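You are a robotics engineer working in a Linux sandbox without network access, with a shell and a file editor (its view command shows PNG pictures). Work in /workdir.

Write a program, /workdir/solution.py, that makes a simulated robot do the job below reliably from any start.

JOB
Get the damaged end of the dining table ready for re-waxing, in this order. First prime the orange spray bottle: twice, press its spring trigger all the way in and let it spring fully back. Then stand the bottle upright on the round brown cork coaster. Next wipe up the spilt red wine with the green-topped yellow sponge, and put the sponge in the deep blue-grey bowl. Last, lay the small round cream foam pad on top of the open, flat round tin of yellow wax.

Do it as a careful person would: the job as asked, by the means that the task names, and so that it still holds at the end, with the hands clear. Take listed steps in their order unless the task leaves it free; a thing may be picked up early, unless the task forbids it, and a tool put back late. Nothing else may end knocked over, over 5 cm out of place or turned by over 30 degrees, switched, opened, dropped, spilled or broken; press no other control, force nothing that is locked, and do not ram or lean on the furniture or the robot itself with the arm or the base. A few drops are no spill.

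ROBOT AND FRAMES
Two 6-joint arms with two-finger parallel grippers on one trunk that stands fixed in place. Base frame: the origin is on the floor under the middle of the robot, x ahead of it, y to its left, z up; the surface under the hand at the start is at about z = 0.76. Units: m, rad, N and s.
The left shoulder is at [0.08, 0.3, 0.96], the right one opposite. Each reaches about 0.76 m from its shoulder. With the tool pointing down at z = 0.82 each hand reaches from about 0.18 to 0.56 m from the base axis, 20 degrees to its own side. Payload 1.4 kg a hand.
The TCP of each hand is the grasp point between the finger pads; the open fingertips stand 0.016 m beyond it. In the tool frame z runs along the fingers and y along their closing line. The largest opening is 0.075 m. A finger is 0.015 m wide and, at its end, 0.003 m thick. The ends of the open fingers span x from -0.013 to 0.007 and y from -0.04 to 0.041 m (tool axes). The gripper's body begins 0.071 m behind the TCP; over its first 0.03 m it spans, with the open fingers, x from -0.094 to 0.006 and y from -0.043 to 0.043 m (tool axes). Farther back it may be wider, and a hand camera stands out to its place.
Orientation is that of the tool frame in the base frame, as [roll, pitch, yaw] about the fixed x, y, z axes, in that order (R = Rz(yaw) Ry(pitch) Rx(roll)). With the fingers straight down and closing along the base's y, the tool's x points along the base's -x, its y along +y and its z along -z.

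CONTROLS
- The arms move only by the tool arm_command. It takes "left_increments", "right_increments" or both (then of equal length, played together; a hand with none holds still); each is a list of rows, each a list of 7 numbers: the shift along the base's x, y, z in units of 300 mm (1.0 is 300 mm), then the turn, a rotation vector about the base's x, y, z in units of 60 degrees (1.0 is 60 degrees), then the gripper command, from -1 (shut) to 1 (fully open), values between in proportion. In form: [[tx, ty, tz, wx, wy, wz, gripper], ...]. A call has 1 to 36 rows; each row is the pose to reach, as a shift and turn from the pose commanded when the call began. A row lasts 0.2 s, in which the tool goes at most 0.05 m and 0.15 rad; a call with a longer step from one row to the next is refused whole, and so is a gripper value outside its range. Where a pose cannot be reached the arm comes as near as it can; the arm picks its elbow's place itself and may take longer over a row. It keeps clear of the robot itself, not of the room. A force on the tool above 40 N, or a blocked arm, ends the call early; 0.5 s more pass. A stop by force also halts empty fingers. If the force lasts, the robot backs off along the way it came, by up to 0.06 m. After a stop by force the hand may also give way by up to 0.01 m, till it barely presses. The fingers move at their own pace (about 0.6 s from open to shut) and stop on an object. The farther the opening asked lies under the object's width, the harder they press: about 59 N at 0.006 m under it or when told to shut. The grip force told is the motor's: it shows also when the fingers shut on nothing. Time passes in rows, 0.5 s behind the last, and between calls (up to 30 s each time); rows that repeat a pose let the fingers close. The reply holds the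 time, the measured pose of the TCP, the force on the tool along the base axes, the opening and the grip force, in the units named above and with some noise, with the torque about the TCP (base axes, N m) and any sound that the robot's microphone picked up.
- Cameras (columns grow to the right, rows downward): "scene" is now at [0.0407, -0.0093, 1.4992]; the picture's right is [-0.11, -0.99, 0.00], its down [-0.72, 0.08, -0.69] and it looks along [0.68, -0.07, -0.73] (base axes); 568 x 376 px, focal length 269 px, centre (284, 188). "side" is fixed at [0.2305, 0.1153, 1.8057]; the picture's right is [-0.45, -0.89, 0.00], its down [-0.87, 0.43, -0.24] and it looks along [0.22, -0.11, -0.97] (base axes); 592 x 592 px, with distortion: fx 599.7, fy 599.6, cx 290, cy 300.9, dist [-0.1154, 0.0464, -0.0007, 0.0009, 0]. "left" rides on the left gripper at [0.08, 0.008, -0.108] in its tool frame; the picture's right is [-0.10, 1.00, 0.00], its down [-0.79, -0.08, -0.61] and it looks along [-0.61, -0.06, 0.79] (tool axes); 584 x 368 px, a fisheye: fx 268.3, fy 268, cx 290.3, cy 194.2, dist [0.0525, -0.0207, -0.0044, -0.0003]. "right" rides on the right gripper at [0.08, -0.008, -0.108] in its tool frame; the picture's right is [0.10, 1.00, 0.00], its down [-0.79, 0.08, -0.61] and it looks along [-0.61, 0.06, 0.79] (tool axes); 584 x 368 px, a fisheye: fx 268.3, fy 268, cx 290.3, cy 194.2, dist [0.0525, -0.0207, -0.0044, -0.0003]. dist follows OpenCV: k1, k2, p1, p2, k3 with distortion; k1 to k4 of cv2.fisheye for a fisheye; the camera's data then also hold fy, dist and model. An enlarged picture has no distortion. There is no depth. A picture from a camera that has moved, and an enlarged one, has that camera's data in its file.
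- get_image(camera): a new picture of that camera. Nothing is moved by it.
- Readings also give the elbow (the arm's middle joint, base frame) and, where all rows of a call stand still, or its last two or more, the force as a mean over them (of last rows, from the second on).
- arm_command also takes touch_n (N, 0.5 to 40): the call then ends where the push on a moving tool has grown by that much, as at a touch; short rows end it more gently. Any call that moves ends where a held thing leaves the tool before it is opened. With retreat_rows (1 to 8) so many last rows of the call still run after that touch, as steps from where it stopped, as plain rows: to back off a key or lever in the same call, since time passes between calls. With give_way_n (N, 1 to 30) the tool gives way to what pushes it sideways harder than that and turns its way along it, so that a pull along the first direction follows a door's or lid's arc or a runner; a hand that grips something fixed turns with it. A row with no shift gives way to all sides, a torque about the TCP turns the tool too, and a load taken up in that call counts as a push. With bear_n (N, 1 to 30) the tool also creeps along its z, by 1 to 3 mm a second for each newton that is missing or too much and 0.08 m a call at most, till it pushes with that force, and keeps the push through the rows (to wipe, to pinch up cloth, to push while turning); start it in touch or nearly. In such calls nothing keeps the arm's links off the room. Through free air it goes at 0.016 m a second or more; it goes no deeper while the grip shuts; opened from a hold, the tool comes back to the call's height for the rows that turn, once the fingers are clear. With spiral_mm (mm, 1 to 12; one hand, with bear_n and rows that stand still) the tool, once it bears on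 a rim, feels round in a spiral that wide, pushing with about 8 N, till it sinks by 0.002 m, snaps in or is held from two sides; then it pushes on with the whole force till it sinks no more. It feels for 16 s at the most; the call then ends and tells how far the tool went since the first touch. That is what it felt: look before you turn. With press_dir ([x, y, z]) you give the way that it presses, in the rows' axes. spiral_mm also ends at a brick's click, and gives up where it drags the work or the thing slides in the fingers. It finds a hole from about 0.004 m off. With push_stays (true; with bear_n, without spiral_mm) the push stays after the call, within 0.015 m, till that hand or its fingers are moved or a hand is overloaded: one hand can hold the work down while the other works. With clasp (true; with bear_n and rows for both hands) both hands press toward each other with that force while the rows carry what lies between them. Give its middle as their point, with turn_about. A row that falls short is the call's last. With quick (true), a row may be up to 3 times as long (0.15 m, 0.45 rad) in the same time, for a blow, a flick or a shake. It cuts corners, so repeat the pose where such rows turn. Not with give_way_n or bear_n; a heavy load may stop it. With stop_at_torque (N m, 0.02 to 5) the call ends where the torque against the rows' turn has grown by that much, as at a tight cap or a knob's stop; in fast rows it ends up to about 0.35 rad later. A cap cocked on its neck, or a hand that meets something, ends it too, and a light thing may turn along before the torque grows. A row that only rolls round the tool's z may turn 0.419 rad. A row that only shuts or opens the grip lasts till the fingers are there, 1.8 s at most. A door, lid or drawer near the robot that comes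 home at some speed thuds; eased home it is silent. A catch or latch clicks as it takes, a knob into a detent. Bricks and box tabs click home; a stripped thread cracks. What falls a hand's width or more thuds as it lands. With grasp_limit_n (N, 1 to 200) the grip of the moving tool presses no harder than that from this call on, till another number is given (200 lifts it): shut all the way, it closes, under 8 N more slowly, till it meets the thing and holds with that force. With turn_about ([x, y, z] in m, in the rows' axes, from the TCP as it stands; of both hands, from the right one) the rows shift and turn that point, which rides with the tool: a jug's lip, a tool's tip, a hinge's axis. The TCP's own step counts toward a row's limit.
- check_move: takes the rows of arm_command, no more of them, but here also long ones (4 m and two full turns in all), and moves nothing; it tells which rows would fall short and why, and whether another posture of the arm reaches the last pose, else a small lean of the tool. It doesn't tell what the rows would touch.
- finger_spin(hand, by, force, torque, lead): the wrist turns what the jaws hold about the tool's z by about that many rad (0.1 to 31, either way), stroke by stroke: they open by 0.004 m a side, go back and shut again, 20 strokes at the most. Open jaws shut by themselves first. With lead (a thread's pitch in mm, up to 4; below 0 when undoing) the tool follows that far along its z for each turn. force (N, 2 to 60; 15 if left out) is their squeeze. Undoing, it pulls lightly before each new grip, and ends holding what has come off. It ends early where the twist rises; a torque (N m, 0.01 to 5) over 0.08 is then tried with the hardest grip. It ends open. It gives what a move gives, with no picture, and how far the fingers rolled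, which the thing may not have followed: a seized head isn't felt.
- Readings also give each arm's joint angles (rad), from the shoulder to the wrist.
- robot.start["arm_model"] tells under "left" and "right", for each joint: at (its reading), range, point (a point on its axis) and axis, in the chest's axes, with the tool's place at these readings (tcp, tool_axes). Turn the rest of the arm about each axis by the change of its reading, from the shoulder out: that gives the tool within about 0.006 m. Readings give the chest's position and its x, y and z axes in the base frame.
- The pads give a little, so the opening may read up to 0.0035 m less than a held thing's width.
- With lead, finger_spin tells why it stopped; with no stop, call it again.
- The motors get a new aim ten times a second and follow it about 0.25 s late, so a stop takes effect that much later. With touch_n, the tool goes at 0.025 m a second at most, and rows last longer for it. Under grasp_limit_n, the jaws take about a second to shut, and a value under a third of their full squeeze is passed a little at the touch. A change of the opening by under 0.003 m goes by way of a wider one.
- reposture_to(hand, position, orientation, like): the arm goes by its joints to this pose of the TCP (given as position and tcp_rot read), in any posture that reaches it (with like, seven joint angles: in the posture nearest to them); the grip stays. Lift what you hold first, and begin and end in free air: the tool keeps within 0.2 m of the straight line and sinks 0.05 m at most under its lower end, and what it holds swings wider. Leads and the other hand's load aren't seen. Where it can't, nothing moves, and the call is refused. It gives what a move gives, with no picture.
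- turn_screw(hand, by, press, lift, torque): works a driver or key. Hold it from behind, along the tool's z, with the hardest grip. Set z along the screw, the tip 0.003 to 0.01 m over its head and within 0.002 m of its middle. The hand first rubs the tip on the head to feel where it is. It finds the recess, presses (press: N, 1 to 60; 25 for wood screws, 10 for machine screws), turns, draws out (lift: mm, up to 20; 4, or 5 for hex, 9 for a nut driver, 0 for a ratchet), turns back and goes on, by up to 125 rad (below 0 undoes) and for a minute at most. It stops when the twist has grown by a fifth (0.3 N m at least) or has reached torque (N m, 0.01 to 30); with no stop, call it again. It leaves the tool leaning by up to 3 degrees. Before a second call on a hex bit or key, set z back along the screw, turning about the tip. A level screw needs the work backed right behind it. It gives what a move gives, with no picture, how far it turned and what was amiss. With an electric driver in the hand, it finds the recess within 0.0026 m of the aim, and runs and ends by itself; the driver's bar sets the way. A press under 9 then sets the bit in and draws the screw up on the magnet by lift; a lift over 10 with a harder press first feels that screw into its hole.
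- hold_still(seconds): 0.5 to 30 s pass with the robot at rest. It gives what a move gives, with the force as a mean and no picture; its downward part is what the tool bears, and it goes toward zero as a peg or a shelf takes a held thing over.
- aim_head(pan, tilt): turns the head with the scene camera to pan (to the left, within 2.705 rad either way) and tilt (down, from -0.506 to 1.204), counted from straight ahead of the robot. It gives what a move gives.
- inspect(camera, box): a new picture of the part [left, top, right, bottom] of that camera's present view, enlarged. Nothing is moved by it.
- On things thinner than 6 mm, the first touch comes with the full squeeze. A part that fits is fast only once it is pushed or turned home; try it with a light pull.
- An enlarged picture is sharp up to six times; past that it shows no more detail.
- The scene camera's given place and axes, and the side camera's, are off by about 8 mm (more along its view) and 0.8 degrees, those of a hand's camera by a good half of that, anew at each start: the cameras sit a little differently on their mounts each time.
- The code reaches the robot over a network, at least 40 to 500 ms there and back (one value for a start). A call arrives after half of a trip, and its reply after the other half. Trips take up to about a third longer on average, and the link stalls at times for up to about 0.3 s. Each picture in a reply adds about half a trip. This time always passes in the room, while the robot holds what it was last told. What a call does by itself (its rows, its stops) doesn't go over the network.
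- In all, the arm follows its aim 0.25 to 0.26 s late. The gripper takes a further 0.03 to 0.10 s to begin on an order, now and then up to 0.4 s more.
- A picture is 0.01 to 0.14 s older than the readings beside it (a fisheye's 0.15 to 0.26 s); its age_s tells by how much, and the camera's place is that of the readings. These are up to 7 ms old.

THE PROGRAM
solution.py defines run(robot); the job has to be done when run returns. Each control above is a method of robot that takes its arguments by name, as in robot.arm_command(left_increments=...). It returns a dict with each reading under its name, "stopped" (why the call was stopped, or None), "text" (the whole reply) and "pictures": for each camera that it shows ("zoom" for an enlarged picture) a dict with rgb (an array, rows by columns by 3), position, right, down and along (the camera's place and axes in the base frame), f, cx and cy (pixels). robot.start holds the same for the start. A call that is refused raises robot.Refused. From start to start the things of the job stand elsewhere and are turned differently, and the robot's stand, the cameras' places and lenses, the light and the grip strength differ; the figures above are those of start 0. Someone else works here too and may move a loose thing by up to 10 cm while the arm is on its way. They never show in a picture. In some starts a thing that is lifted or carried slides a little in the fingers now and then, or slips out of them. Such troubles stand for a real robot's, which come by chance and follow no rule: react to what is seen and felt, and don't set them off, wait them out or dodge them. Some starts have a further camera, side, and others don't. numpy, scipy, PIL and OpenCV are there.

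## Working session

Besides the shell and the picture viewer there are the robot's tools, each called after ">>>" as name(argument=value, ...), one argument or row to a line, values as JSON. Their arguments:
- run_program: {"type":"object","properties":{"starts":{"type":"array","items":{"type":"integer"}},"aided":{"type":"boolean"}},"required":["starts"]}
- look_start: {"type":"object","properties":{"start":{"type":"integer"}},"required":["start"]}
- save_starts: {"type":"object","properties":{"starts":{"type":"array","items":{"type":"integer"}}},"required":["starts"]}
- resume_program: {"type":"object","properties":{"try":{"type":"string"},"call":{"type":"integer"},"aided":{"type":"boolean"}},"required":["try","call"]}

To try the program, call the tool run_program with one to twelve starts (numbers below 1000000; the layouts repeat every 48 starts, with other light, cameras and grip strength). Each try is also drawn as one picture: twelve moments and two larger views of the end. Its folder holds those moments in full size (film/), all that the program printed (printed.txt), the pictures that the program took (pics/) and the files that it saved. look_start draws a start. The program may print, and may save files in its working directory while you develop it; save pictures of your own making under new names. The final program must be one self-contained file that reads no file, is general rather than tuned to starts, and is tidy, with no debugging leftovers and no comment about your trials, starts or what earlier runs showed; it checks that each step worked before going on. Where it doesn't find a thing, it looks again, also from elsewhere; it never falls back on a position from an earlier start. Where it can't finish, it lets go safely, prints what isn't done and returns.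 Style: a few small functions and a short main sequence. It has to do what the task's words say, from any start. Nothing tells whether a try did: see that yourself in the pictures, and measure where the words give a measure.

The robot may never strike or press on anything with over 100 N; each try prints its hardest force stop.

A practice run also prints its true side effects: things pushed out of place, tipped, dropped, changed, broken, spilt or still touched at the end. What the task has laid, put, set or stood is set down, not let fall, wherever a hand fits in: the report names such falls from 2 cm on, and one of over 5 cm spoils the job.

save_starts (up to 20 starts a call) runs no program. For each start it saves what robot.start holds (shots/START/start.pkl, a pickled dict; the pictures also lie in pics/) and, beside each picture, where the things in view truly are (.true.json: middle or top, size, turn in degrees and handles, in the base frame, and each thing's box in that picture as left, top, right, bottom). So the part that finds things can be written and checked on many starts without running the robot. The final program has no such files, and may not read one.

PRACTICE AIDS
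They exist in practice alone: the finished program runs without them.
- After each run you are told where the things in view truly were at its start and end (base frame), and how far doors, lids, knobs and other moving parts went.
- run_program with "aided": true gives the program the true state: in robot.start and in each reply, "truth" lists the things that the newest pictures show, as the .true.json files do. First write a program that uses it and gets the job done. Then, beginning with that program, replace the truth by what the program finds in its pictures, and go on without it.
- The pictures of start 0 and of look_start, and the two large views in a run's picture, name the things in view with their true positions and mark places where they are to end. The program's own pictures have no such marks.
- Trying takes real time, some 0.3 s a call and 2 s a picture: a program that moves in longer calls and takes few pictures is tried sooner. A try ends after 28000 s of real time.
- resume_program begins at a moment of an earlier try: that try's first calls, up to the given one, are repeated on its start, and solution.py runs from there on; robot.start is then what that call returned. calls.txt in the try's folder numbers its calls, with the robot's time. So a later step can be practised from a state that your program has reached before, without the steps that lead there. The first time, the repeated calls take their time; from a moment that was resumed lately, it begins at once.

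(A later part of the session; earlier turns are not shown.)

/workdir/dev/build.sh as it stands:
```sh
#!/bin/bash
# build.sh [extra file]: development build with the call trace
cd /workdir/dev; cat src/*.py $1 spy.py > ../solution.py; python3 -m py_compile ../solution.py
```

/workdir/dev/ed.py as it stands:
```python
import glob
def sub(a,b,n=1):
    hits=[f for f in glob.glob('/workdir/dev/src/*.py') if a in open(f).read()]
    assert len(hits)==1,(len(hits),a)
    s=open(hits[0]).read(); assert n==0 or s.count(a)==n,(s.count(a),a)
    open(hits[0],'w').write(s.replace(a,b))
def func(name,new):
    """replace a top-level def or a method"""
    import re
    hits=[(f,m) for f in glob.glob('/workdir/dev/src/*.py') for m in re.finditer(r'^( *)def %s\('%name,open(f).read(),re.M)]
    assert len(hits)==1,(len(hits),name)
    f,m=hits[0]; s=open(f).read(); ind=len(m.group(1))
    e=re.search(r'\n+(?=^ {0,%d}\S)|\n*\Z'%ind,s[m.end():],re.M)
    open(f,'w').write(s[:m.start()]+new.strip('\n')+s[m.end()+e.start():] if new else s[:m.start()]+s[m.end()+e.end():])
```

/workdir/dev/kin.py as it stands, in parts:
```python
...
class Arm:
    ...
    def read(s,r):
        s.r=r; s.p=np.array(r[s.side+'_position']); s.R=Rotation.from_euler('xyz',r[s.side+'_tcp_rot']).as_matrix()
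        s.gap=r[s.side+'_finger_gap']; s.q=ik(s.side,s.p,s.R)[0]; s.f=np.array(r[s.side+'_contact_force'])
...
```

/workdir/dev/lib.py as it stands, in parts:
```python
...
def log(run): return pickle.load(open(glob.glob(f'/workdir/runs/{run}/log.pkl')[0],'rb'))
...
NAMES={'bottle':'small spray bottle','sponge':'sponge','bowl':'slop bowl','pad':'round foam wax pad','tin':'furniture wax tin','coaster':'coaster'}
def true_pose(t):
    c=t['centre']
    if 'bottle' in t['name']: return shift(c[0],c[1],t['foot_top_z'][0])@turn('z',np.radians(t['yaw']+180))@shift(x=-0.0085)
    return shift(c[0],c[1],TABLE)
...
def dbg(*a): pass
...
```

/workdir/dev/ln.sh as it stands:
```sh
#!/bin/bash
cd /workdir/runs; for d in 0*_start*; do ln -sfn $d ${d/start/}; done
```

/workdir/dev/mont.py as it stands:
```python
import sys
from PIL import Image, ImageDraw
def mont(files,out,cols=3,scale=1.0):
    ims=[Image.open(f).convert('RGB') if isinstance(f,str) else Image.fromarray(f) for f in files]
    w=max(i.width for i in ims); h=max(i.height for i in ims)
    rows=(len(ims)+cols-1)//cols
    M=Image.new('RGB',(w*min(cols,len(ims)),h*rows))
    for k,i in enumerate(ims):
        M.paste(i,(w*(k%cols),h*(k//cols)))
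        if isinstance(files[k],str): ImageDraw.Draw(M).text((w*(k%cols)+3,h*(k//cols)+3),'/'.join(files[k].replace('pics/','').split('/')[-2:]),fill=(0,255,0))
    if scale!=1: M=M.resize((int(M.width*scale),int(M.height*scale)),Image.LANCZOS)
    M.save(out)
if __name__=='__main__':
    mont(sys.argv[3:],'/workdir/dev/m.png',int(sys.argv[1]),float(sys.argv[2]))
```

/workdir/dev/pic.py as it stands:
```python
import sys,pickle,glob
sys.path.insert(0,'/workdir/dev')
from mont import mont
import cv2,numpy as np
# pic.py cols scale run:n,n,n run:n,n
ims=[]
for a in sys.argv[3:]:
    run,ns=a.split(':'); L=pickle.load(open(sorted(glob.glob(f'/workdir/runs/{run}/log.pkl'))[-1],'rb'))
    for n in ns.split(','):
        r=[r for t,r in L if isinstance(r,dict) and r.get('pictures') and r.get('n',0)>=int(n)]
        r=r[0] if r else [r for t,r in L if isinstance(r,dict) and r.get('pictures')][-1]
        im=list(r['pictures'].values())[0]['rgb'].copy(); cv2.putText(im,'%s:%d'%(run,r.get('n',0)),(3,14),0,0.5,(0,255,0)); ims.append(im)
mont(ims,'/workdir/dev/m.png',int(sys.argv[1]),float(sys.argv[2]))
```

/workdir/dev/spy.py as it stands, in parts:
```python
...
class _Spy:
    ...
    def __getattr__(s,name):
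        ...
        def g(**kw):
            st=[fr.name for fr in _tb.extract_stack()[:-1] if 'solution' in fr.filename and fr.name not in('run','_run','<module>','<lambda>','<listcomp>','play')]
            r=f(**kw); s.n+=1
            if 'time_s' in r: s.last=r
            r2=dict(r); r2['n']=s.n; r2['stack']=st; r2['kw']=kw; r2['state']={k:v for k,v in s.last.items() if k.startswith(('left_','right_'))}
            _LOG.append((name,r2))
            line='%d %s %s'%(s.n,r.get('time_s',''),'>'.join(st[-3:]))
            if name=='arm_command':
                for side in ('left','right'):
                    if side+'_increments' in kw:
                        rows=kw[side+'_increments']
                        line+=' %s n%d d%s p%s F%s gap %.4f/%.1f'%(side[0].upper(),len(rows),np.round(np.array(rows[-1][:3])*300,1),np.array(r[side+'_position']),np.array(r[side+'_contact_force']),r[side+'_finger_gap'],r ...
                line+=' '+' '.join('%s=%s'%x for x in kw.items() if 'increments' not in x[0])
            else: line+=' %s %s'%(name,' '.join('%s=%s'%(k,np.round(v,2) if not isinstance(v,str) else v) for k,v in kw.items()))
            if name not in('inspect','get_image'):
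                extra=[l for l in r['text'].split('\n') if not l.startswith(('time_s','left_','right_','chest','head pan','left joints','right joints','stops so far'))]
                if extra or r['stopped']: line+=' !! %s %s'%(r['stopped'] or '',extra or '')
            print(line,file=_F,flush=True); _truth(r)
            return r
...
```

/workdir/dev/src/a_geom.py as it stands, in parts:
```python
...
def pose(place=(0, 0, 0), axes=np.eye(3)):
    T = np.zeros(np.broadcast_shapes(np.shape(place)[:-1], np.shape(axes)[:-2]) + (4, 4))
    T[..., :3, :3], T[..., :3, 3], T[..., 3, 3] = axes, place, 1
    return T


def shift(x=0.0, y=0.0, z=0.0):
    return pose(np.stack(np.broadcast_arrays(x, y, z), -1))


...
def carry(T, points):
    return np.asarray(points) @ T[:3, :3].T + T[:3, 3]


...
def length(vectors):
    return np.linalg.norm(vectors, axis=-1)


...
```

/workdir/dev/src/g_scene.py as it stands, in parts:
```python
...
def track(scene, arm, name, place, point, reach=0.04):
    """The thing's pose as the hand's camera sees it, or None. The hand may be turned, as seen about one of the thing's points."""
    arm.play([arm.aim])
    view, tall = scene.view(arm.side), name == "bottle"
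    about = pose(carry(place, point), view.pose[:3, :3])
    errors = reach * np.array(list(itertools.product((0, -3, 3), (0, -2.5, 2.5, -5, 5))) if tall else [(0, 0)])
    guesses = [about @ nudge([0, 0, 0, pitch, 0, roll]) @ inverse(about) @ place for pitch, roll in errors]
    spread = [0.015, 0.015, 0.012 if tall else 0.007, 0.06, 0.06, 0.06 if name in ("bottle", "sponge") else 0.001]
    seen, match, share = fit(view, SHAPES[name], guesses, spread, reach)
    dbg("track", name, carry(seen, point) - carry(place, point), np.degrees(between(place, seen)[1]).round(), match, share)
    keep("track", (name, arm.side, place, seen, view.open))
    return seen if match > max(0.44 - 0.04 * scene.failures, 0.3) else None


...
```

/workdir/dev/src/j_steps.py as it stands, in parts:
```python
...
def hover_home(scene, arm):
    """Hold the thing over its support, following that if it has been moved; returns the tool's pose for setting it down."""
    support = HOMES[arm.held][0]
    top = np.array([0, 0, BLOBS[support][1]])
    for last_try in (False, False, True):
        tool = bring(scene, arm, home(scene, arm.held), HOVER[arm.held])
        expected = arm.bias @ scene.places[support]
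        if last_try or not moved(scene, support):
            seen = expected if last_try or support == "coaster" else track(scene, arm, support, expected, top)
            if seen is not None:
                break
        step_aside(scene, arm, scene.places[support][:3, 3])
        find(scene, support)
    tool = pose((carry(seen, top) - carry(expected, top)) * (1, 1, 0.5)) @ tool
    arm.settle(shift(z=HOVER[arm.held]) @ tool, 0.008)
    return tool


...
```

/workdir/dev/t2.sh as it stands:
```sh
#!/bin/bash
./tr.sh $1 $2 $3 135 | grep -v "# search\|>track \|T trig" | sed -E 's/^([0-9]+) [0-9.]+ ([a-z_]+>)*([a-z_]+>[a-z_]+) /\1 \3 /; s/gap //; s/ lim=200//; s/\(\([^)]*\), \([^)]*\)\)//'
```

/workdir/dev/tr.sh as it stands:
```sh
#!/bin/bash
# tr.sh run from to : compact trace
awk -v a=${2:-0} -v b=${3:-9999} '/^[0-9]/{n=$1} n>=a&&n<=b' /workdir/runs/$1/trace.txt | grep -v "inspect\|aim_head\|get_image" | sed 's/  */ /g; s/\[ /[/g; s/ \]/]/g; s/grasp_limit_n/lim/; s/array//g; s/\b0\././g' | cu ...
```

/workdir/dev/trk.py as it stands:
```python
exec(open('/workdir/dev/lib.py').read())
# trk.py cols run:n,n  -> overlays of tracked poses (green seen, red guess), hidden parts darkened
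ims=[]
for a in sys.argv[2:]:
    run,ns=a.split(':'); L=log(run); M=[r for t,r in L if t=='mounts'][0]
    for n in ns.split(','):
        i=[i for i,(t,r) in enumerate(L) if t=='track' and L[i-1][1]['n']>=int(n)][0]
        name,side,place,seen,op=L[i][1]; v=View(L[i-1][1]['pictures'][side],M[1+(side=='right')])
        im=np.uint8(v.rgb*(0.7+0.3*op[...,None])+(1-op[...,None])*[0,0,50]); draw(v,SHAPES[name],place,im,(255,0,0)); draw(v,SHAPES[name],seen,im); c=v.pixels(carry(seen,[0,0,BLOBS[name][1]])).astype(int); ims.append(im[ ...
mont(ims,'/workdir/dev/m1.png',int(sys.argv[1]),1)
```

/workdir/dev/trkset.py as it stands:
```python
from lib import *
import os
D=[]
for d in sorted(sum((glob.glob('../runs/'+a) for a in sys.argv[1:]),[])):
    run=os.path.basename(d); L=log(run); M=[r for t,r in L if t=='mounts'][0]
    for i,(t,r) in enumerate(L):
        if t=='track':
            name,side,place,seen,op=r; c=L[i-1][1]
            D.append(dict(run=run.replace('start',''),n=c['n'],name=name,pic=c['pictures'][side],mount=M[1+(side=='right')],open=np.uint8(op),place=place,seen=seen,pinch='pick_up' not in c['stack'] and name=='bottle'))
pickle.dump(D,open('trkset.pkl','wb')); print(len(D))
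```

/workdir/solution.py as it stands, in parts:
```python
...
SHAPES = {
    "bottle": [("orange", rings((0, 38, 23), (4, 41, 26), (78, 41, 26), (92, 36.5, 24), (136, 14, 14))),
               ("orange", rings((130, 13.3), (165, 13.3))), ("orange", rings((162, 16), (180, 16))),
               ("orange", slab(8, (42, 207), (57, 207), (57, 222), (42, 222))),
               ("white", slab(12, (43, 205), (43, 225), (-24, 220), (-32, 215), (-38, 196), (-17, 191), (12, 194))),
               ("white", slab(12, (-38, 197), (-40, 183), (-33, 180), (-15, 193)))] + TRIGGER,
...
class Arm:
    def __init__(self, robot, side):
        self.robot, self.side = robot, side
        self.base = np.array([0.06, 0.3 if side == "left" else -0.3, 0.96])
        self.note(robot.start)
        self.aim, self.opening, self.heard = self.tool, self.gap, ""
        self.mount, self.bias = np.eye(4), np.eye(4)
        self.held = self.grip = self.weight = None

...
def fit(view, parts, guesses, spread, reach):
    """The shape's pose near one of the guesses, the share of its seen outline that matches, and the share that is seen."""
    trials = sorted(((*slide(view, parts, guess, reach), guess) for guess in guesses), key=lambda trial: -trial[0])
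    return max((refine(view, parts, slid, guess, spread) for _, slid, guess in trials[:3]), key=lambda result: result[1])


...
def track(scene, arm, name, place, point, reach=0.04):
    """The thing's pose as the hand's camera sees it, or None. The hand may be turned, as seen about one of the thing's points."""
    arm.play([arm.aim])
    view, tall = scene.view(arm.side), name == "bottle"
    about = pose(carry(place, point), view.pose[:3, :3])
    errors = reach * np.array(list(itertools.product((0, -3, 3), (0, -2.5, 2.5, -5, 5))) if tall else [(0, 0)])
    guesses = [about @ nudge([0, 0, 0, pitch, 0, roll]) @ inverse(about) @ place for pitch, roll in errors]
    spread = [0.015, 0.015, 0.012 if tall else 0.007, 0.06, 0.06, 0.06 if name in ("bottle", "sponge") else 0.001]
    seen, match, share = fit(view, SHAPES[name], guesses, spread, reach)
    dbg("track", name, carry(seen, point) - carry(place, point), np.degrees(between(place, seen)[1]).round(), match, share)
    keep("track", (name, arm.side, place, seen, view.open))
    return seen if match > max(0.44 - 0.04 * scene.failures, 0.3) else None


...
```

```bash
cd /workdir/dev && ./ln.sh; n=$(awk '/^[0-9]/{n=$1} /# grip pad/{print n}' ../runs/027_222/trace.txt | tail -1); ./t2.sh 027_222 $n $((n+42)) | grep -v "look_toward\|>view\|close_up" | cut -c1-105; python3 pic.py 3 0.7 027_222:$((n+14)),$((n+20)),$((n+30))
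```

```text
 # direct [16.635 inf]
 # relay 18.299 [.51 -.027 .76]
 # grip pad left 463 [[-.433 1.387 .63 .168 -.097 -.068]]
 # travel 4 4.772 -.004 .019
195 travel>send L n36 d[362.2 -274.1 -396.7] p[.67 .028 1.016] F[1.1 . 2.4] .0749/.0 
196 travel>send L n8 d[-13.5 6.4 -194.7] p[.662 .031 .818] F[-1. -.1 .4] .0749/.0 
 # moved pad [. . .]
203 line>send L n1 d[-2.1 1.7 -6.6] p[.661 .032 .815] F[-.2 .1 2.] .0749/.0 
204 track>send L n1 d[-. . .] p[.661 .032 .815] F[-1.9 .5 1.4] .0749/.1 
 # track pad [.011 .003 -.012] [3. -. .] .744 1.0
206 line>send L n4 d[20.7 -.3 -24.] p[.679 .031 .788] F[-7.5 3.3 1.8] .0749/.0 
207 line>send L n1 d[2.2 .5 2.] p[.682 .031 .788] F[-13. 6.3 1.7] .0749/.1 
208 line>send L n1 d[.1 .3 1.8] p[.682 .031 .789] F[-3. -.1 .7] .0749/.1 
209 track>send L n1 d[. . .] p[.682 .031 .789] F[-3.1 .9 .5] .0749/.0 
 # track pad [-.004 .003 .002] [3. . -.] .678 1.0
211 line>send L n6 d[22.3 -5.3 -15.9] p[.705 .024 .782] F[-1.8 -1. 2.2] .0749/.1 
 T tin [.603, .107, .771] 55.0 0
212 line>send L n1 d[.4 1.6 -7.7] p[.704 .026 .772] F[7.5 -2.8 .2] .0749/.0 
 T tin [.603, .108, .771] 55.0 0
213 line>send L n1 d[.1 .2 .4] p[.703 .026 .772] F[-1.8 -1. 2.1] .0749/.0 
214 line>send L n1 d[. .1 .6] p[.703 .026 .772] F[-1.1 -.5 1.6] .0749/.1 
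215 line>send L n1 d[. -. .6] p[.703 .026 .772] F[-.2 -1.3 2.2] .0749/.1 
216 line>send L n1 d[. -. .6] p[.703 .026 .772] F[-1.3 -.6 2.] .0749/.1 
217 jaws>send L n2 d[-. . .] p[.704 .026 .772] F[-2.2 -.2 1.7] .0300/3.4 lim=5
 T pad [.723, .012, .773] .785
218 jaws>send L n2 d[-. . -.] p[.704 .026 .772] F[-2.8 -.4 2.2] .0300/3.2 lim=5
220 line>send L n5 d[.9 -4.9 27.9] p[.701 .026 .777] F[.8 -.7 -2.] .0266/2.8 
 T pad [.721, .012, .774] .788
 T tin [.604, .108, .771] 55.0 0
221 line>send L n2 d[2.4 .2 12.5] p[.705 .025 .792] F[1.5 -1.1 -1.4] .0266/3.5 
 T pad [.726, .012, .787] .802
 # bring .037 [[-.368 .722 1.894 -.434 -.044 -.031]] [.007 .006 -.01]
 # travel 51 12.512 .0 -.012
222 travel>send L n24 d[-139.3 84.5 24.6] p[.569 .108 .834] F[-.8 -1.3 3.] .0266/3.2 
 T pad [.593, .094, .833] .848
 T pad [.593, .094, .833] .847
 # moved tin [. . .]
226 track>send L n1 d[-. . -.] p[.569 .108 .834] F[-.5 -.5 2.5] .0266/2.9 
 # track tin [.015 .014 .04] [1. 2. .] .879 .362
228 line>send L n4 d[20.4 21.8 3.1] p[.587 .132 .836] F[-2.9 1.9 .6] .0266/2.7 
 T pad [.611, .117, .834] .849
229 line>send L n2 d[2.1 -1.3 -11.4] p[.587 .132 .822] F[-5.6 .3 1.3] .0266/2.7 
 T pad [.611, .117, .82] .835
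 T pad [.611, .118, .82] .835
231 line>send L n3 d[-. . -6.7] p[.588 .131 .816] F[-2.7 1.2 2.1] .0266/3.4 
 T pad [.612, .117, .814] .829
232 jaws>send L n2 d[. -. -.] p[.59 .131 .818] F[-2.9 1.6 .1] .0749/.0
 T pad [.611, .118, .792] .804
233 line>send L n7 d[-.1 -.4 49.7] p[.587 .132 .854] F[5.9 -2.3 -1.9] .0749/.0 
 # travel 42 2.834 .0 .015
234 travel>send L n33 d[-278.8 169.3 540.] p[.312 .3 1.403] F[.5 -2.1 1.7] .0749/.0 
```

View /workdir/dev/m.png

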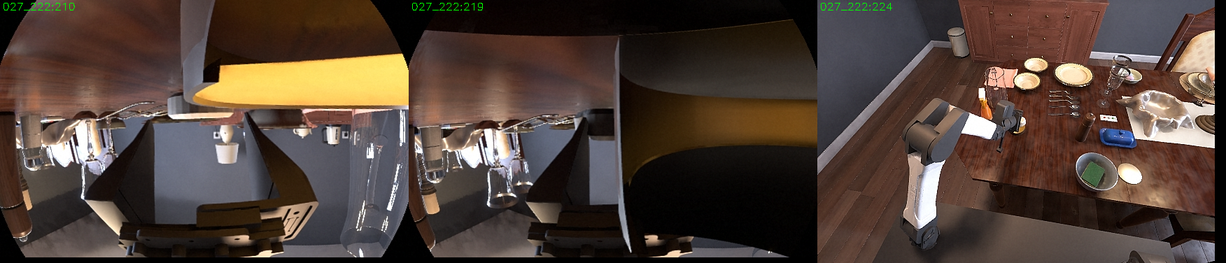

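```bash
cd /workdir/dev && sed -i 's/if name in ("bottle","bowl","sponge")/if name in ("bottle","bowl","sponge","tin")/' trk.py; sed -i "s/'<listcomp>','play')/'<listcomp>','play','send')/" spy.py; grep -h "# track \(tin\|bowl\)" ../runs/02[4-7]_start*/trace.txt | sed 's/ *# track //; s/  */ /g; s/0\././g' | sort | awk '{printf "%s | ", $0; if (NR%2==0) print ""}'; python3 trk.py 3 027_222:226
```

```text
bowl [ .001 -.004 -. ] [-1. 1. -.] .906 .431 | bowl [ .002 -.001 -.003] [ . -. -.] .929 .631 | 
bowl [ .002 -.002 .002] [-1. 1. -.] .954 .4 | bowl [ .002 -.005 -.001] [-1. -. -.] .928 .408 | 
bowl [ .002 .003 -.002] [ 2. 1. -.] .967 .565 | bowl [ .003 -.01 -.002] [-1. -1. -.] .954 .396 | 
bowl [ .004 -.006 -.002] [ . -1. -.] .965 .531 | bowl [ .004 -.006 -.003] [ 1. -1. .] .959 .45 | 
bowl [ .004 -.008 .003] [ 2. -3. -.] .951 .531 | bowl [ .005 -.004 -.001] [-1. -. .] .932 .431 | 
bowl [ .006 -.008 .004] [ 2. -4. .] .9 .635 | bowl [ .01 -.02 -.002] [ . -3. .] .941 .565 | 
bowl [-. .002 -. ] [ 2. 2. -.] .963 .496 | bowl [-.001 -.002 -.001] [-1. -. -.] .96 .465 | 
bowl [-.001 -.003 -.003] [ . -1. .] .963 .604 | bowl [-.002 -.003 -.002] [ . 1. -.] .958 .438 | 
bowl [-.003 .001 -.002] [. 2. .] .957 .423 | bowl [-.003 .002 . ] [1. 1. .] .966 .55 | 
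bowl [-.005 .003 -. ] [-1. 2. .] .907 .477 | bowl [-.007 -.009 .009] [-7. . .] .714 .654 | 
bowl [-.007 .005 -.001] [-. 2. -.] .954 .396 | tin [ . .007 -.002] [ 2. -1. .] .981 1.0 | 
tin [ .002 .001 -.001] [-2. 3. -.] .981 1.0 | tin [ .002 .005 -.001] [ 2. -4. .] .871 .608 | 
tin [ .003 .005 -.002] [-4. 1. .] .967 .915 | tin [ .009 .011 -.002] [-. -4. .] .951 .604 | 
tin [-.002 .006 .001] [1. 1. .] .975 .762 | tin [-.002 .006 .001] [2. 1. .] .921 .715 | 
tin [-.003 -. .006] [-2. -3. -.] .965 .535 | tin [-.003 -.001 .007] [-2. -2. .] .964 .512 | 
tin [-.005 -.003 .001] [-. 2. -.] .838 1.0 | tin [-.005 .003 .002] [ 1. 4. -.] .721 1.0 | 
tin [-.005 .008 . ] [3. 1. .] .981 1.0 | tin [-.006 -.001 .002] [-1. 3. -.] .815 1.0 | 
tin [-.006 .01 -.002] [-. 1. -.] .958 1.0 | tin [-.007 .004 .002] [1. 3. .] .981 1.0 | 
tin [-.007 .011 . ] [4. 1. .] .981 1.0 | tin [-.01 .01 .001] [3. 1. .] .981 1.0 | 
tin [-.012 -.001 .007] [-3. 3. .] .977 1.0 | tin [.003 .005 .002] [ 1. -1. -.] .981 1.0 | 
tin [.005 .003 .003] [-1. -3. .] .902 1.0 | tin [.015 .014 .04 ] [1. 2. .] .879 .362 | 
```

View /workdir/dev/m1.png

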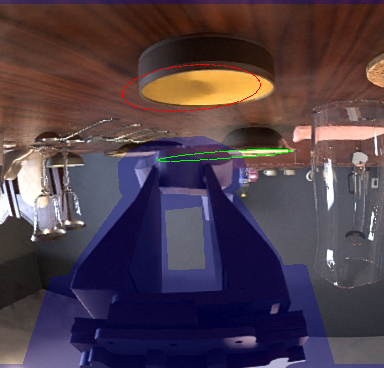

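```bash
cd /workdir/dev && cat > e1.py <<'E'
from ed import *
sub('guesses, spread, reach)\n    dbg("track"','guesses, spread, reach if tall else min(reach, 0.025))\n    dbg("track"')
sub('tool = pose((carry(seen, top) - carry(expected, top)) * (1, 1, 0.5)) @ tool','''x, y, z = carry(seen, top) - carry(expected, top)
    tool = shift(x, y, np.clip(z / 2, -0.005, 0.004)) @ tool''')
E
python3 e1.py; python3 trkset.py '02[4-7]_start*'; python3 trkev.py sponge,pad,tin,bowl | cut -c1-300
cat > fin.py <<'E'
from lib import *
import os,multiprocessing as mp
def go(d):
    L=log(os.path.basename(d)); T={}; side=None
    for t,r in L:
        if isinstance(r,dict):
            for x in r.get('truth',[]): T[x['name']]=dict(x,centre=x.get('centre',x.get('top')))
    g=[l.split() for l in open(d+'/trace.txt') if '# grip bottle' in l]
    if not g: return
    side,k=g[-1][3],int(g[-1][4]); b=true_pose(T[NAMES['bottle']]); c=np.array(T['coaster']['centre']); base=np.array([.06,.3 if side=='left' else -.3]); u=(c[:2]-base)/length(c[:2]-base); o=(b[:3,3]-c)[:2]
    return d[8:11]+d[-3:],side[0],k//55,(k%55)//5*10-10,round(1000*o@u),round(1000*o@[-u[1],u[0]]),round(1000*o@b[:2,0])
with mp.Pool(2) as p: R=[r for r in p.map(go,sorted(sum((glob.glob('../runs/'+a) for a in sys.argv[1:]),[]))) if r and abs(r[4])+abs(r[5])<60]
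print('; '.join(' '.join(map(str,r[1:])) for r in sorted(R,key=lambda r:r[2:4]))); print(np.mean([r[4:] for r in R],0),np.std([r[4:] for r in R],0))
E
python3 fin.py '019_start*' '02[014567]_start*'
```

```text
406
('bowl', False) 21 low [0.7  0.91 0.93 0.95 0.95 0.95 0.95 0.95] median 0.96 false []
   changed []
('pad', False) 53 low [0.   0.   0.   0.   0.53 0.56 0.62 0.66] median 0.77 false [0.]
   changed [('024_177', 202, 7), ('026_185', 328, 47), ('026_198', 198, 8)]
('sponge', False) 48 low [0.8  0.82 0.88 0.9  0.92 0.93 0.95 0.96] median 0.98 false []
   changed []
('tin', False) 21 low [0.72 0.82 0.84 0.89 0.93 0.95 0.96 0.97] median 0.98 false [0.98]
   changed [('026_198', 216, 11), ('027_222', 227, 44)]
l 0 40 -8 8 -7; l 0 40 -6 0 -5; l 0 40 -4 0 -4; l 0 40 -9 1 -7; l 0 40 -5 -1 -5; l 0 40 -5 -6 -4; r 0 40 -6 -7 -6; l 0 40 -5 11 -4; l 0 40 -4 -6 -3; l 0 40 -6 -3 -7; l 0 40 -1 3 -3; l 0 50 -1 -1 -1; l 0 50 3 -1 2; l 0 50 0 -5 -2; l 0 70 4 1 4; l 0 70 -8 2 -8; l 1 20 -12 -2 5; l 1 40 -2 1 2; l 1 40 -3 1 3; l 1 40 -10 -14 0; l 1 40 -5 6 1; l 1 40 -2 -10 5; l 1 40 -6 11 2; l 1 40 -3 3 3; l 1 40 -6 -5 6; l 1 40 -3 -2 3; l 1 40 -3 -5 3; l 1 40 -6 0 5; l 1 40 -2 0 1; l 1 40 0 4 0; l 1 40 -4 8 2; l 1 40 0 -3 1; l 1 40 -5 -5 6; l 1 40 -1 -1 0; l 1 40 1 0 -1; l 1 40 0 9 -3; l 1 50 -5 -9 7; l 1 50 -3 -1 2; l 1 50 -6 -1 5; l 1 50 -2 -1 1; l 1 50 -1 4 0; l 1 60 3 7 -2; r 1 90 -9 5 10
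[-3.628 -0.093  0.163] [3.471 5.391 4.253]
```

```bash
cd /workdir/dev && cat > final.py <<'E'
import glob,re,ast,builtins
s=''.join(open(f).read() for f in sorted(glob.glob('/workdir/dev/src/*.py')))
s=re.sub(r'^ *(dbg|keep|peek)\(.*\n','',s,flags=re.M)
s=s.replace('seen, match, share = fit(view, SHAPES[name], guesses','seen, match, _ = fit(view, SHAPES[name], guesses')
s=re.sub(r'\n{4,}','\n\n\n',s).rstrip()+'\n'
t=ast.parse(s)
names=[n.id for n in ast.walk(t) if isinstance(n,ast.Name) and isinstance(n.ctx,ast.Load)]+[n.attr for n in ast.walk(t) if isinstance(n,ast.Attribute) and isinstance(n.ctx,ast.Load)]
for n in ast.walk(t):
    if isinstance(n,(ast.FunctionDef,ast.ClassDef)):
        if n.name not in names and n.name not in('run','__init__'): print('unused def',n.name)
    if isinstance(n,ast.FunctionDef):
        ld={x.id for x in ast.walk(n) if isinstance(x,ast.Name) and isinstance(x.ctx,ast.Load)}
        st={x.id for x in ast.walk(n) if isinstance(x,ast.Name) and isinstance(x.ctx,ast.Store)}|{a.arg for a in n.args.args}
        if st-ld-{'_','self'}: print('unused in',n.name,st-ld-{'_'})
for n in t.body:
    if isinstance(n,ast.Assign):
        for x in ast.walk(n.targets[0]):
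            if isinstance(x,ast.Name) and x.id not in names: print('unused const',x.id)
open('/workdir/solution.py','w').write(s); print(len(s.split('\n')),'lines; longest',max(map(len,s.split('\n'))))
E
python3 final.py; ./build.sh
```

```text
1208 lines; longest 151
```

>>> run_program(
  starts=[50003,61234,72345,83456,94567,105678,216789,327890],
)

```text
start 50003: the program ran to its end; ended at 562 s after 328 calls; force stops 0; side effects: none; picture: runs/028_start50003/film.png
truly, at the start (base frame, m): small spray bottle trigger middle [0.362, 0.208, 0.94], turned to -0.0 degrees (shut 0.0, open 20.0); small spray bottle middle [0.393, 0.209, 0.872], turned 4.0 degrees; coaster top [0.601, 0.154, 0.766], turned -108.0 degrees; sponge middle [0.593, -0.021, 0.776]; slop bowl middle [0.478, -0.193, 0.803], turned -144.0 degrees; round foam wax pad middle [0.699, -0.083, 0.772]; furniture wax tin middle [0.726, 0.146, 0.771], turned -174.0 degrees; wax tin lid middle [0.48, -0.37, 0.764], turned 180.0 degrees; coaster middle [0.601, 0.154, 0.763], turned -108.0 degrees; pepper mill middle [0.645, -0.17, 0.85], turned -180.0 degrees; butter dish lid middle [0.665, -0.35, 0.796], turned -90.0 degrees; butter dish middle [0.665, -0.35, 0.768], turned -90.0 degrees; salt shaker middle [0.705, -0.19, 0.804], turned -180.0 degrees; remote off button middle [0.8, -0.308, 0.77], slid to -0.0 (shut 0.0, open 0.002); remote dim button middle [0.8, -0.331, 0.77], slid to -0.0 (shut 0.0, open 0.002); candle remote middle [0.8, -0.33, 0.764], turned -180.0 degrees
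truly, at the end (base frame, m): small spray bottle trigger middle [0.554, 0.138, 0.946], turned to -0.0 degrees (shut 0.0, open 20.0); small spray bottle middle [0.583, 0.148, 0.878], turned 18.0 degrees; coaster top [0.601, 0.154, 0.766], turned -108.0 degrees; sponge middle [0.479, -0.196, 0.797]; slop bowl middle [0.476, -0.196, 0.803], turned -141.0 degrees; round foam wax pad middle [0.719, 0.143, 0.792]; furniture wax tin middle [0.726, 0.146, 0.771], turned -174.0 degrees
truly, parts that move: small spray bottle trigger turns from 0 (shut) to 20 (open) degrees: -0 at the start, -0 to 20 on the way, -0 at the end; remote off button slides from 0 (shut) to 2 (open) mm: -0 at the start, -0 to -0 on the way, -0 at the end; remote dim button slides from 0 (shut) to 2 (open) mm: -0 at the start, -0 to -0 on the way, -0 at the end; remote on button slides from 0 (shut) to 2 (open) mm: -0 at the start, -0 to -0 on the way, -0 at the end
The job is done.

start 61234: the program ran to its end; ended at 551 s after 343 calls; force stops 0; side effects: none; picture: runs/028_start61234/film.png
truly, at the start (base frame, m): small spray bottle middle [0.557, 0.276, 0.872], turned -127.0 degrees; coaster top [0.729, 0.093, 0.766], turned -59.0 degrees; sponge middle [0.359, 0.024, 0.776]; slop bowl middle [0.274, -0.141, 0.803], turned -52.0 degrees; round foam wax pad middle [0.478, -0.14, 0.772]; furniture wax tin middle [0.573, -0.013, 0.771], turned 13.0 degrees; butter dish lid middle [0.293, -0.364, 0.796], turned -135.0 degrees; pepper mill middle [0.407, -0.223, 0.85], turned 135.0 degrees; butter dish middle [0.293, -0.364, 0.768], turned -135.0 degrees; salt shaker middle [0.435, -0.279, 0.804], turned 135.0 degrees; wax tin lid middle [0.148, -0.247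, 0.764], turned 135.0 degrees; remote off button middle [0.418, -0.43, 0.77], slid to -0.0 (shut 0.0, open 0.002); remote dim button middle [0.402, -0.446, 0.77], slid to -0.0 (shut 0.0, open 0.002); candle remote middle [0.403, -0.445, 0.764], turned 135.0 degrees; remote on button middle [0.386, -0.462, 0.77], slid to -0.0 (shut 0.0, open 0.002); soup spoon middle [0.566, -0.269, 0.769], turned -133.0 degrees
truly, at the end (base frame, m): small spray bottle middle [0.725, 0.096, 0.878], turned 165.0 degrees; coaster top [0.729, 0.093, 0.766], turned -59.0 degrees; sponge middle [0.275, -0.143, 0.807]; slop bowl middle [0.274, -0.141, 0.803], turned -52.0 degrees; round foam wax pad middle [0.572, -0.008, 0.792]; furniture wax tin middle [0.573, -0.013, 0.771], turned 13.0 degrees
truly, parts that move: remote off button slides from 0 (shut) to 2 (open) mm: -0 at the start, -0 to -0 on the way, -0 at the end; remote dim button slides from 0 (shut) to 2 (open) mm: -0 at the start, -0 to -0 on the way, -0 at the end; remote on button slides from 0 (shut) to 2 (open) mm: -0 at the start, -0 to -0 on the way, -0 at the end; small spray bottle trigger turns from 0 (shut) to 20 (open) degrees: -0 at the start, -0 to 20 on the way, -0 at the end
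The job is done.

start 72345: the program ran to its end; ended at 385 s after 250 calls; force stops 0; side effects: none; picture: runs/028_start72345/film.png
truly, at the start (base frame, m): small spray bottle trigger middle [0.392, 0.248, 0.94], turned to -0.0 degrees (shut 0.0, open 20.0); small spray bottle middle [0.423, 0.244, 0.872], turned -7.0 degrees; coaster top [0.581, 0.259, 0.766], turned -38.0 degrees; sponge middle [0.444, -0.094, 0.776]; slop bowl middle [0.429, -0.27, 0.803], turned -87.0 degrees; round foam wax pad middle [0.611, -0.131, 0.772]; furniture wax tin middle [0.57, 0.068, 0.771], turned -123.0 degrees; coaster middle [0.581, 0.259, 0.763], turned -38.0 degrees; wax tin lid middle [0.43, -0.42, 0.764], turned 180.0 degrees; pepper mill middle [0.595, -0.22, 0.85], turned -180.0 degrees; butter dish lid middle [0.615, -0.4, 0.796], turned -90.0 degrees; butter dish middle [0.615, -0.4, 0.768], turned -90.0 degrees; salt shaker middle [0.655, -0.24, 0.804], turned -180.0 degrees; water jug middle [0.81, 0.26, 0.865], turned 20.0 degrees; candle remote middle [0.75, -0.38, 0.764], turned -180.0 degrees; soup spoon middle [0.74, -0.14, 0.769], turned -88.0 degrees
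truly, at the end (base frame, m): small spray bottle trigger middle [0.541, 0.254, 0.946], turned to -0.0 degrees (shut 0.0, open 20.0); small spray bottle middle [0.572, 0.256, 0.878], turned 3.0 degrees; coaster top [0.581, 0.259, 0.766], turned -38.0 degrees; sponge middle [0.429, -0.269, 0.796]; slop bowl middle [0.429, -0.27, 0.803], turned -87.0 degrees; round foam wax pad middle [0.567, 0.072, 0.792]; furniture wax tin middle [0.57, 0.068, 0.771], turned -123.0 degrees
truly, parts that move: small spray bottle trigger turns from 0 (shut) to 20 (open) degrees: -0 at the start, -0 to 20 on the way, -0 at the end; remote off button slides from 0 (shut) to 2 (open) mm: -0 at the start, -0 to -0 on the way, -0 at the end; remote dim button slides from 0 (shut) to 2 (open) mm: -0 at the start, -0 to -0 on the way, -0 at the end
The job is done.

start 83456: the program ran to its end; ended at 554 s after 347 calls; force stops 0; side effects: none; picture: runs/028_start83456/film.png
truly, at the start (base frame, m): small spray bottle trigger middle [0.359, -0.055, 0.94], turned to -0.0 degrees (shut 0.0, open 20.0); small spray bottle middle [0.348, -0.027, 0.872], turned 113.0 degrees; coaster top [0.453, 0.207, 0.766], turned -100.0 degrees; sponge middle [0.496, -0.209, 0.776]; slop bowl middle [0.612, -0.305, 0.803], turned 39.0 degrees; round foam wax pad middle [0.658, -0.083, 0.772]; furniture wax tin middle [0.733, 0.124, 0.771], turned -34.0 degrees; coaster middle [0.453, 0.207, 0.763], turned -100.0 degrees; water jug middle [0.601, 0.332, 0.865], turned 65.0 degrees; pepper mill middle [0.788, -0.159, 0.85], turned -135.0 degrees; folded napkin middle [0.747, 0.513, 0.762], its own corners [[0.747, 0.655, 0.761], [0.742, 0.651, 0.762], [0.749, 0.646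, 0.763], [0.752, 0.647, 0.764]], 26% lying open; wax tin lid middle [0.813, -0.417, 0.764], turned -135.0 degrees; soup bowl middle [0.827, 0.332, 0.783], turned -95.0 degrees
truly, at the end (base frame, m): small spray bottle trigger middle [0.466, 0.173, 0.946], turned to -0.0 degrees (shut 0.0, open 20.0); small spray bottle middle [0.457, 0.203, 0.878], turned 106.0 degrees; coaster top [0.453, 0.207, 0.766], turned -100.0 degrees; sponge middle [0.613, -0.307, 0.796]; slop bowl middle [0.612, -0.305, 0.803], turned 39.0 degrees; round foam wax pad middle [0.658, -0.083, 0.772]; furniture wax tin middle [0.733, 0.124, 0.771], turned -34.0 degrees
truly, parts that move: small spray bottle trigger turns from 0 (shut) to 20 (open) degrees: -0 at the start, -0 to 20 on the way, -0 at the end; remote off button slides from 0 (shut) to 2 (open) mm: -0 at the start, -0 to -0 on the way, -0 at the end; remote dim button slides from 0 (shut) to 2 (open) mm: -0 at the start, -0 to -0 on the way, -0 at the end
Trying to stand the bottle on the coaster: the bottle did not come to rest in the middle of the coaster
Trying to put the sponge in the bowl: out of reach, approached as far as the arm can: row 10 (row 10: joint 4 at its end (1 is at the shoulder); short by 0.007 m and 0.035 rad)
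Trying to lay the pad on the tin: out of reach, approached as far as the arm can: row 2 (row 2: joint 4 at its end (1 is at the shoulder); short by 0.009 m and 0.035 rad)
Trying to lay the pad on the tin: out of reach, approached as far as the arm can: row 2 (row 2: joint 4 at its end (1 is at the shoulder); short by 0.01 m and 0.035 rad)
Trying to lay the pad on the tin: out of reach, approached as far as the arm can: row 2 (row 2: joint 4 at its end (1 is at the shoulder); short by 0.01 m and 0.052 rad)
Trying to lay the pad on the tin: out of reach, approached as far as the arm can: row 2 (row 2: joint 4 at its end (1 is at the shoulder); short by 0.012 m and 0.052 rad)
Trying to lay the pad on the tin: out of reach, approached as far as the arm can: row 2 (row 2: joint 4 at its end (1 is at the shoulder); short by 0.013 m and 0.052 rad)
Trying to lay the pad on the tin: out of reach, approached as far as the arm can: row 1 (row 1: joint 4 at its end (1 is at the shoulder); short by 0.004 m and 0.017 rad)
Not done: lay the pad on the tin; leave the bottle standing on the coaster

start 94567: the program ran to its end; ended at 380 s after 249 calls; force stops 0; side effects: none; picture: runs/028_start94567/film.png
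truly, at the start (base frame, m): small spray bottle trigger middle [0.426, 0.258, 0.94], turned to -0.0 degrees (shut 0.0, open 20.0); small spray bottle middle [0.43, 0.227, 0.872], turned -83.0 degrees; coaster top [0.672, 0.25, 0.766], turned -84.0 degrees; sponge middle [0.577, -0.042, 0.776]; slop bowl middle [0.422, -0.25, 0.803], turned 11.0 degrees; round foam wax pad middle [0.699, -0.093, 0.772]; furniture wax tin middle [0.694, 0.009, 0.771], turned -180.0 degrees; wax tin lid middle [0.48, -0.42, 0.764], turned 180.0 degrees; pepper mill middle [0.645, -0.22, 0.85], turned -180.0 degrees; butter dish lid middle [0.665, -0.4, 0.796], turned -90.0 degrees; butter dish middle [0.665, -0.4, 0.768], turned -90.0 degrees; salt shaker middle [0.705, -0.24, 0.804], turned -180.0 degrees; coaster middle [0.672, 0.25, 0.763], turned -84.0 degrees; remote off button middle [0.8, -0.358, 0.77], slid to -0.0 (shut 0.0, open 0.002); remote dim button middle [0.8, -0.381, 0.77], slid to -0.0 (shut 0.0, open 0.002); candle remote middle [0.8, -0.38, 0.764], turned -180.0 degrees
truly, at the end (base frame, m): small spray bottle trigger middle [0.632, 0.264, 0.946], turned to -0.0 degrees (shut 0.0, open 20.0); small spray bottle middle [0.661, 0.256, 0.878], turned -15.0 degrees; coaster top [0.672, 0.25, 0.766], turned -84.0 degrees; sponge middle [0.424, -0.247, 0.797]; slop bowl middle [0.422, -0.25, 0.803], turned 11.0 degrees; round foam wax pad middle [0.698, 0.018, 0.792]; furniture wax tin middle [0.694, 0.009, 0.771], turned -180.0 degrees
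truly, parts that move: small spray bottle trigger turns from 0 (shut) to 20 (open) degrees: -0 at the start, -0 to 20 on the way, -0 at the end; remote off button slides from 0 (shut) to 2 (open) mm: -0 at the start, -0 to -0 on the way, -0 at the end; remote dim button slides from 0 (shut) to 2 (open) mm: -0 at the start, -0 to -0 on the way, -0 at the end; remote on button slides from 0 (shut) to 2 (open) mm: -0 at the start, -0 to -0 on the way, -0 at the end
The job is done.

start 105678: the program ran to its end; ended at 498 s after 290 calls; force stops 0; side effects: none; picture: runs/028_start105678/film.png
truly, at the start (base frame, m): small spray bottle trigger middle [0.41, 0.191, 0.94], turned to -0.0 degrees (shut 0.0, open 20.0); small spray bottle middle [0.437, 0.204, 0.872], turned 26.0 degrees; coaster top [0.618, 0.271, 0.766], turned -92.0 degrees; sponge middle [0.532, -0.082, 0.776]; slop bowl middle [0.38, -0.248, 0.803], turned -166.0 degrees; round foam wax pad middle [0.723, 0.012, 0.772]; furniture wax tin middle [0.593, 0.104, 0.771], turned 51.0 degrees; wax tin lid middle [0.43, -0.42, 0.764], turned 180.0 degrees; pepper mill middle [0.595, -0.22, 0.85], turned -180.0 degrees; butter dish lid middle [0.615, -0.4, 0.796], turned -90.0 degrees; butter dish middle [0.615, -0.4, 0.768], turned -90.0 degrees; salt shaker middle [0.655, -0.24, 0.804], turned -180.0 degrees; coaster middle [0.618, 0.271, 0.763], turned -92.0 degrees; remote off button middle [0.75, -0.358, 0.77], slid to -0.0 (shut 0.0, open 0.002); remote dim button middle [0.75, -0.381, 0.77], slid to -0.0 (shut 0.0, open 0.002); candle remote middle [0.75, -0.38, 0.764], turned -180.0 degrees
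truly, at the end (base frame, m): small spray bottle trigger middle [0.579, 0.255, 0.946], turned to -0.0 degrees (shut 0.0, open 20.0); small spray bottle middle [0.608, 0.264, 0.878], turned 17.0 degrees; coaster top [0.618, 0.271, 0.766], turned -92.0 degrees; sponge middle [0.383, -0.248, 0.796]; slop bowl middle [0.38, -0.248, 0.803], turned -166.0 degrees; round foam wax pad middle [0.582, 0.094, 0.793]; furniture wax tin middle [0.593, 0.104, 0.771], turned 51.0 degrees
truly, parts that move: small spray bottle trigger turns from 0 (shut) to 20 (open) degrees: -0 at the start, -0 to 20 on the way, -0 at the end; remote off button slides from 0 (shut) to 2 (open) mm: -0 at the start, -0 to -0 on the way, -0 at the end; remote dim button slides from 0 (shut) to 2 (open) mm: -0 at the start, -0 to -0 on the way, -0 at the end; remote on button slides from 0 (shut) to 2 (open) mm: -0 at the start, -0 to -0 on the way, -0 at the end
Trying to lay the pad on the tin: the pad is not held well
Trying to lay the pad on the tin: the pad is not held well
The job is done.

start 216789: the program ran to its end; ended at 447 s after 239 calls; force stops 0; side effects: none; picture: runs/028_start216789/film.png
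truly, at the start (base frame, m): small spray bottle trigger middle [0.402, 0.25, 0.94], turned to -0.0 degrees (shut 0.0, open 20.0); small spray bottle middle [0.422, 0.227, 0.872], turned -48.0 degrees; coaster top [0.594, 0.25, 0.766], turned -145.0 degrees; sponge middle [0.352, -0.035, 0.776]; slop bowl middle [0.364, -0.217, 0.803], turned -175.0 degrees; round foam wax pad middle [0.603, 0.042, 0.772]; furniture wax tin middle [0.722, 0.093, 0.771], turned 171.0 degrees; wax tin lid middle [0.43, -0.37, 0.764], turned 180.0 degrees; coaster middle [0.594, 0.25, 0.763], turned -145.0 degrees; butter dish lid middle [0.615, -0.35, 0.796], turned -90.0 degrees; pepper mill middle [0.595, -0.17, 0.85], turned -180.0 degrees; butter dish middle [0.615, -0.35, 0.768], turned -90.0 degrees; salt shaker middle [0.655, -0.19, 0.804], turned -180.0 degrees; water jug middle [0.81, 0.31, 0.865], turned 20.0 degrees; remote off button middle [0.75, -0.308, 0.77], slid to -0.0 (shut 0.0, open 0.002); remote dim button middle [0.75, -0.331, 0.77], slid to -0.0 (shut 0.0, open 0.002)
truly, at the end (base frame, m): small spray bottle trigger middle [0.549, 0.268, 0.946], turned to -0.0 degrees (shut 0.0, open 20.0); small spray bottle middle [0.572, 0.248, 0.878], turned -42.0 degrees; coaster top [0.594, 0.25, 0.766], turned -145.0 degrees; sponge middle [0.364, -0.217, 0.796]; slop bowl middle [0.364, -0.217, 0.803], turned -175.0 degrees; round foam wax pad middle [0.714, 0.097, 0.792]; furniture wax tin middle [0.722, 0.093, 0.771], turned 171.0 degrees
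truly, parts that move: small spray bottle trigger turns from 0 (shut) to 20 (open) degrees: -0 at the start, -0 to 20 on the way, -0 at the end; remote off button slides from 0 (shut) to 2 (open) mm: -0 at the start, -0 to -0 on the way, -0 at the end; remote dim button slides from 0 (shut) to 2 (open) mm: -0 at the start, -0 to -0 on the way, -0 at the end; remote on button slides from 0 (shut) to 2 (open) mm: -0 at the start, -0 to -0 on the way, -0 at the end
The job is done.

start 327890: the program ran to its end; ended at 569 s after 297 calls; force stops 0; side effects: none; picture: runs/028_start327890/film.png
truly, at the start (base frame, m): small spray bottle trigger middle [0.411, 0.255, 0.94], turned to -0.0 degrees (shut 0.0, open 20.0); small spray bottle middle [0.4, 0.226, 0.872], turned -111.0 degrees; coaster top [0.61, 0.32, 0.766], turned 20.0 degrees; sponge middle [0.434, -0.006, 0.776]; slop bowl middle [0.416, -0.178, 0.803], turned 82.0 degrees; round foam wax pad middle [0.616, -0.054, 0.772]; furniture wax tin middle [0.564, 0.146, 0.771], turned 61.0 degrees; wax tin lid middle [0.43, -0.37, 0.764], turned 180.0 degrees; coaster middle [0.61, 0.32, 0.763], turned 20.0 degrees; butter dish lid middle [0.615, -0.35, 0.796], turned -90.0 degrees; pepper mill middle [0.595, -0.17, 0.85], turned -180.0 degrees; butter dish middle [0.615, -0.35, 0.768], turned -90.0 degrees; salt shaker middle [0.655, -0.19, 0.804], turned -180.0 degrees; water jug middle [0.81, 0.31, 0.865], turned 20.0 degrees; remote off button middle [0.75, -0.308, 0.77], slid to -0.0 (shut 0.0, open 0.002); remote dim button middle [0.75, -0.331, 0.77], slid to -0.0 (shut 0.0, open 0.002)
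truly, at the end (base frame, m): small spray bottle middle [0.613, 0.33, 0.878], turned 176.0 degrees; coaster top [0.61, 0.32, 0.766], turned 20.0 degrees; sponge middle [0.411, -0.177, 0.796]; slop bowl middle [0.413, -0.176, 0.803], turned 86.0 degrees; round foam wax pad middle [0.558, 0.147, 0.792]; furniture wax tin middle [0.564, 0.146, 0.771], turned 61.0 degrees
truly, parts that move: small spray bottle trigger turns from 0 (shut) to 20 (open) degrees: -0 at the start, -0 to 20 on the way, -0 at the end; remote off button slides from 0 (shut) to 2 (open) mm: -0 at the start, -0 to -0 on the way, -0 at the end; remote dim button slides from 0 (shut) to 2 (open) mm: -0 at the start, -0 to -0 on the way, -0 at the end; remote on button slides from 0 (shut) to 2 (open) mm: -0 at the start, -0 to -0 on the way, -0 at the end
The job is done.
```

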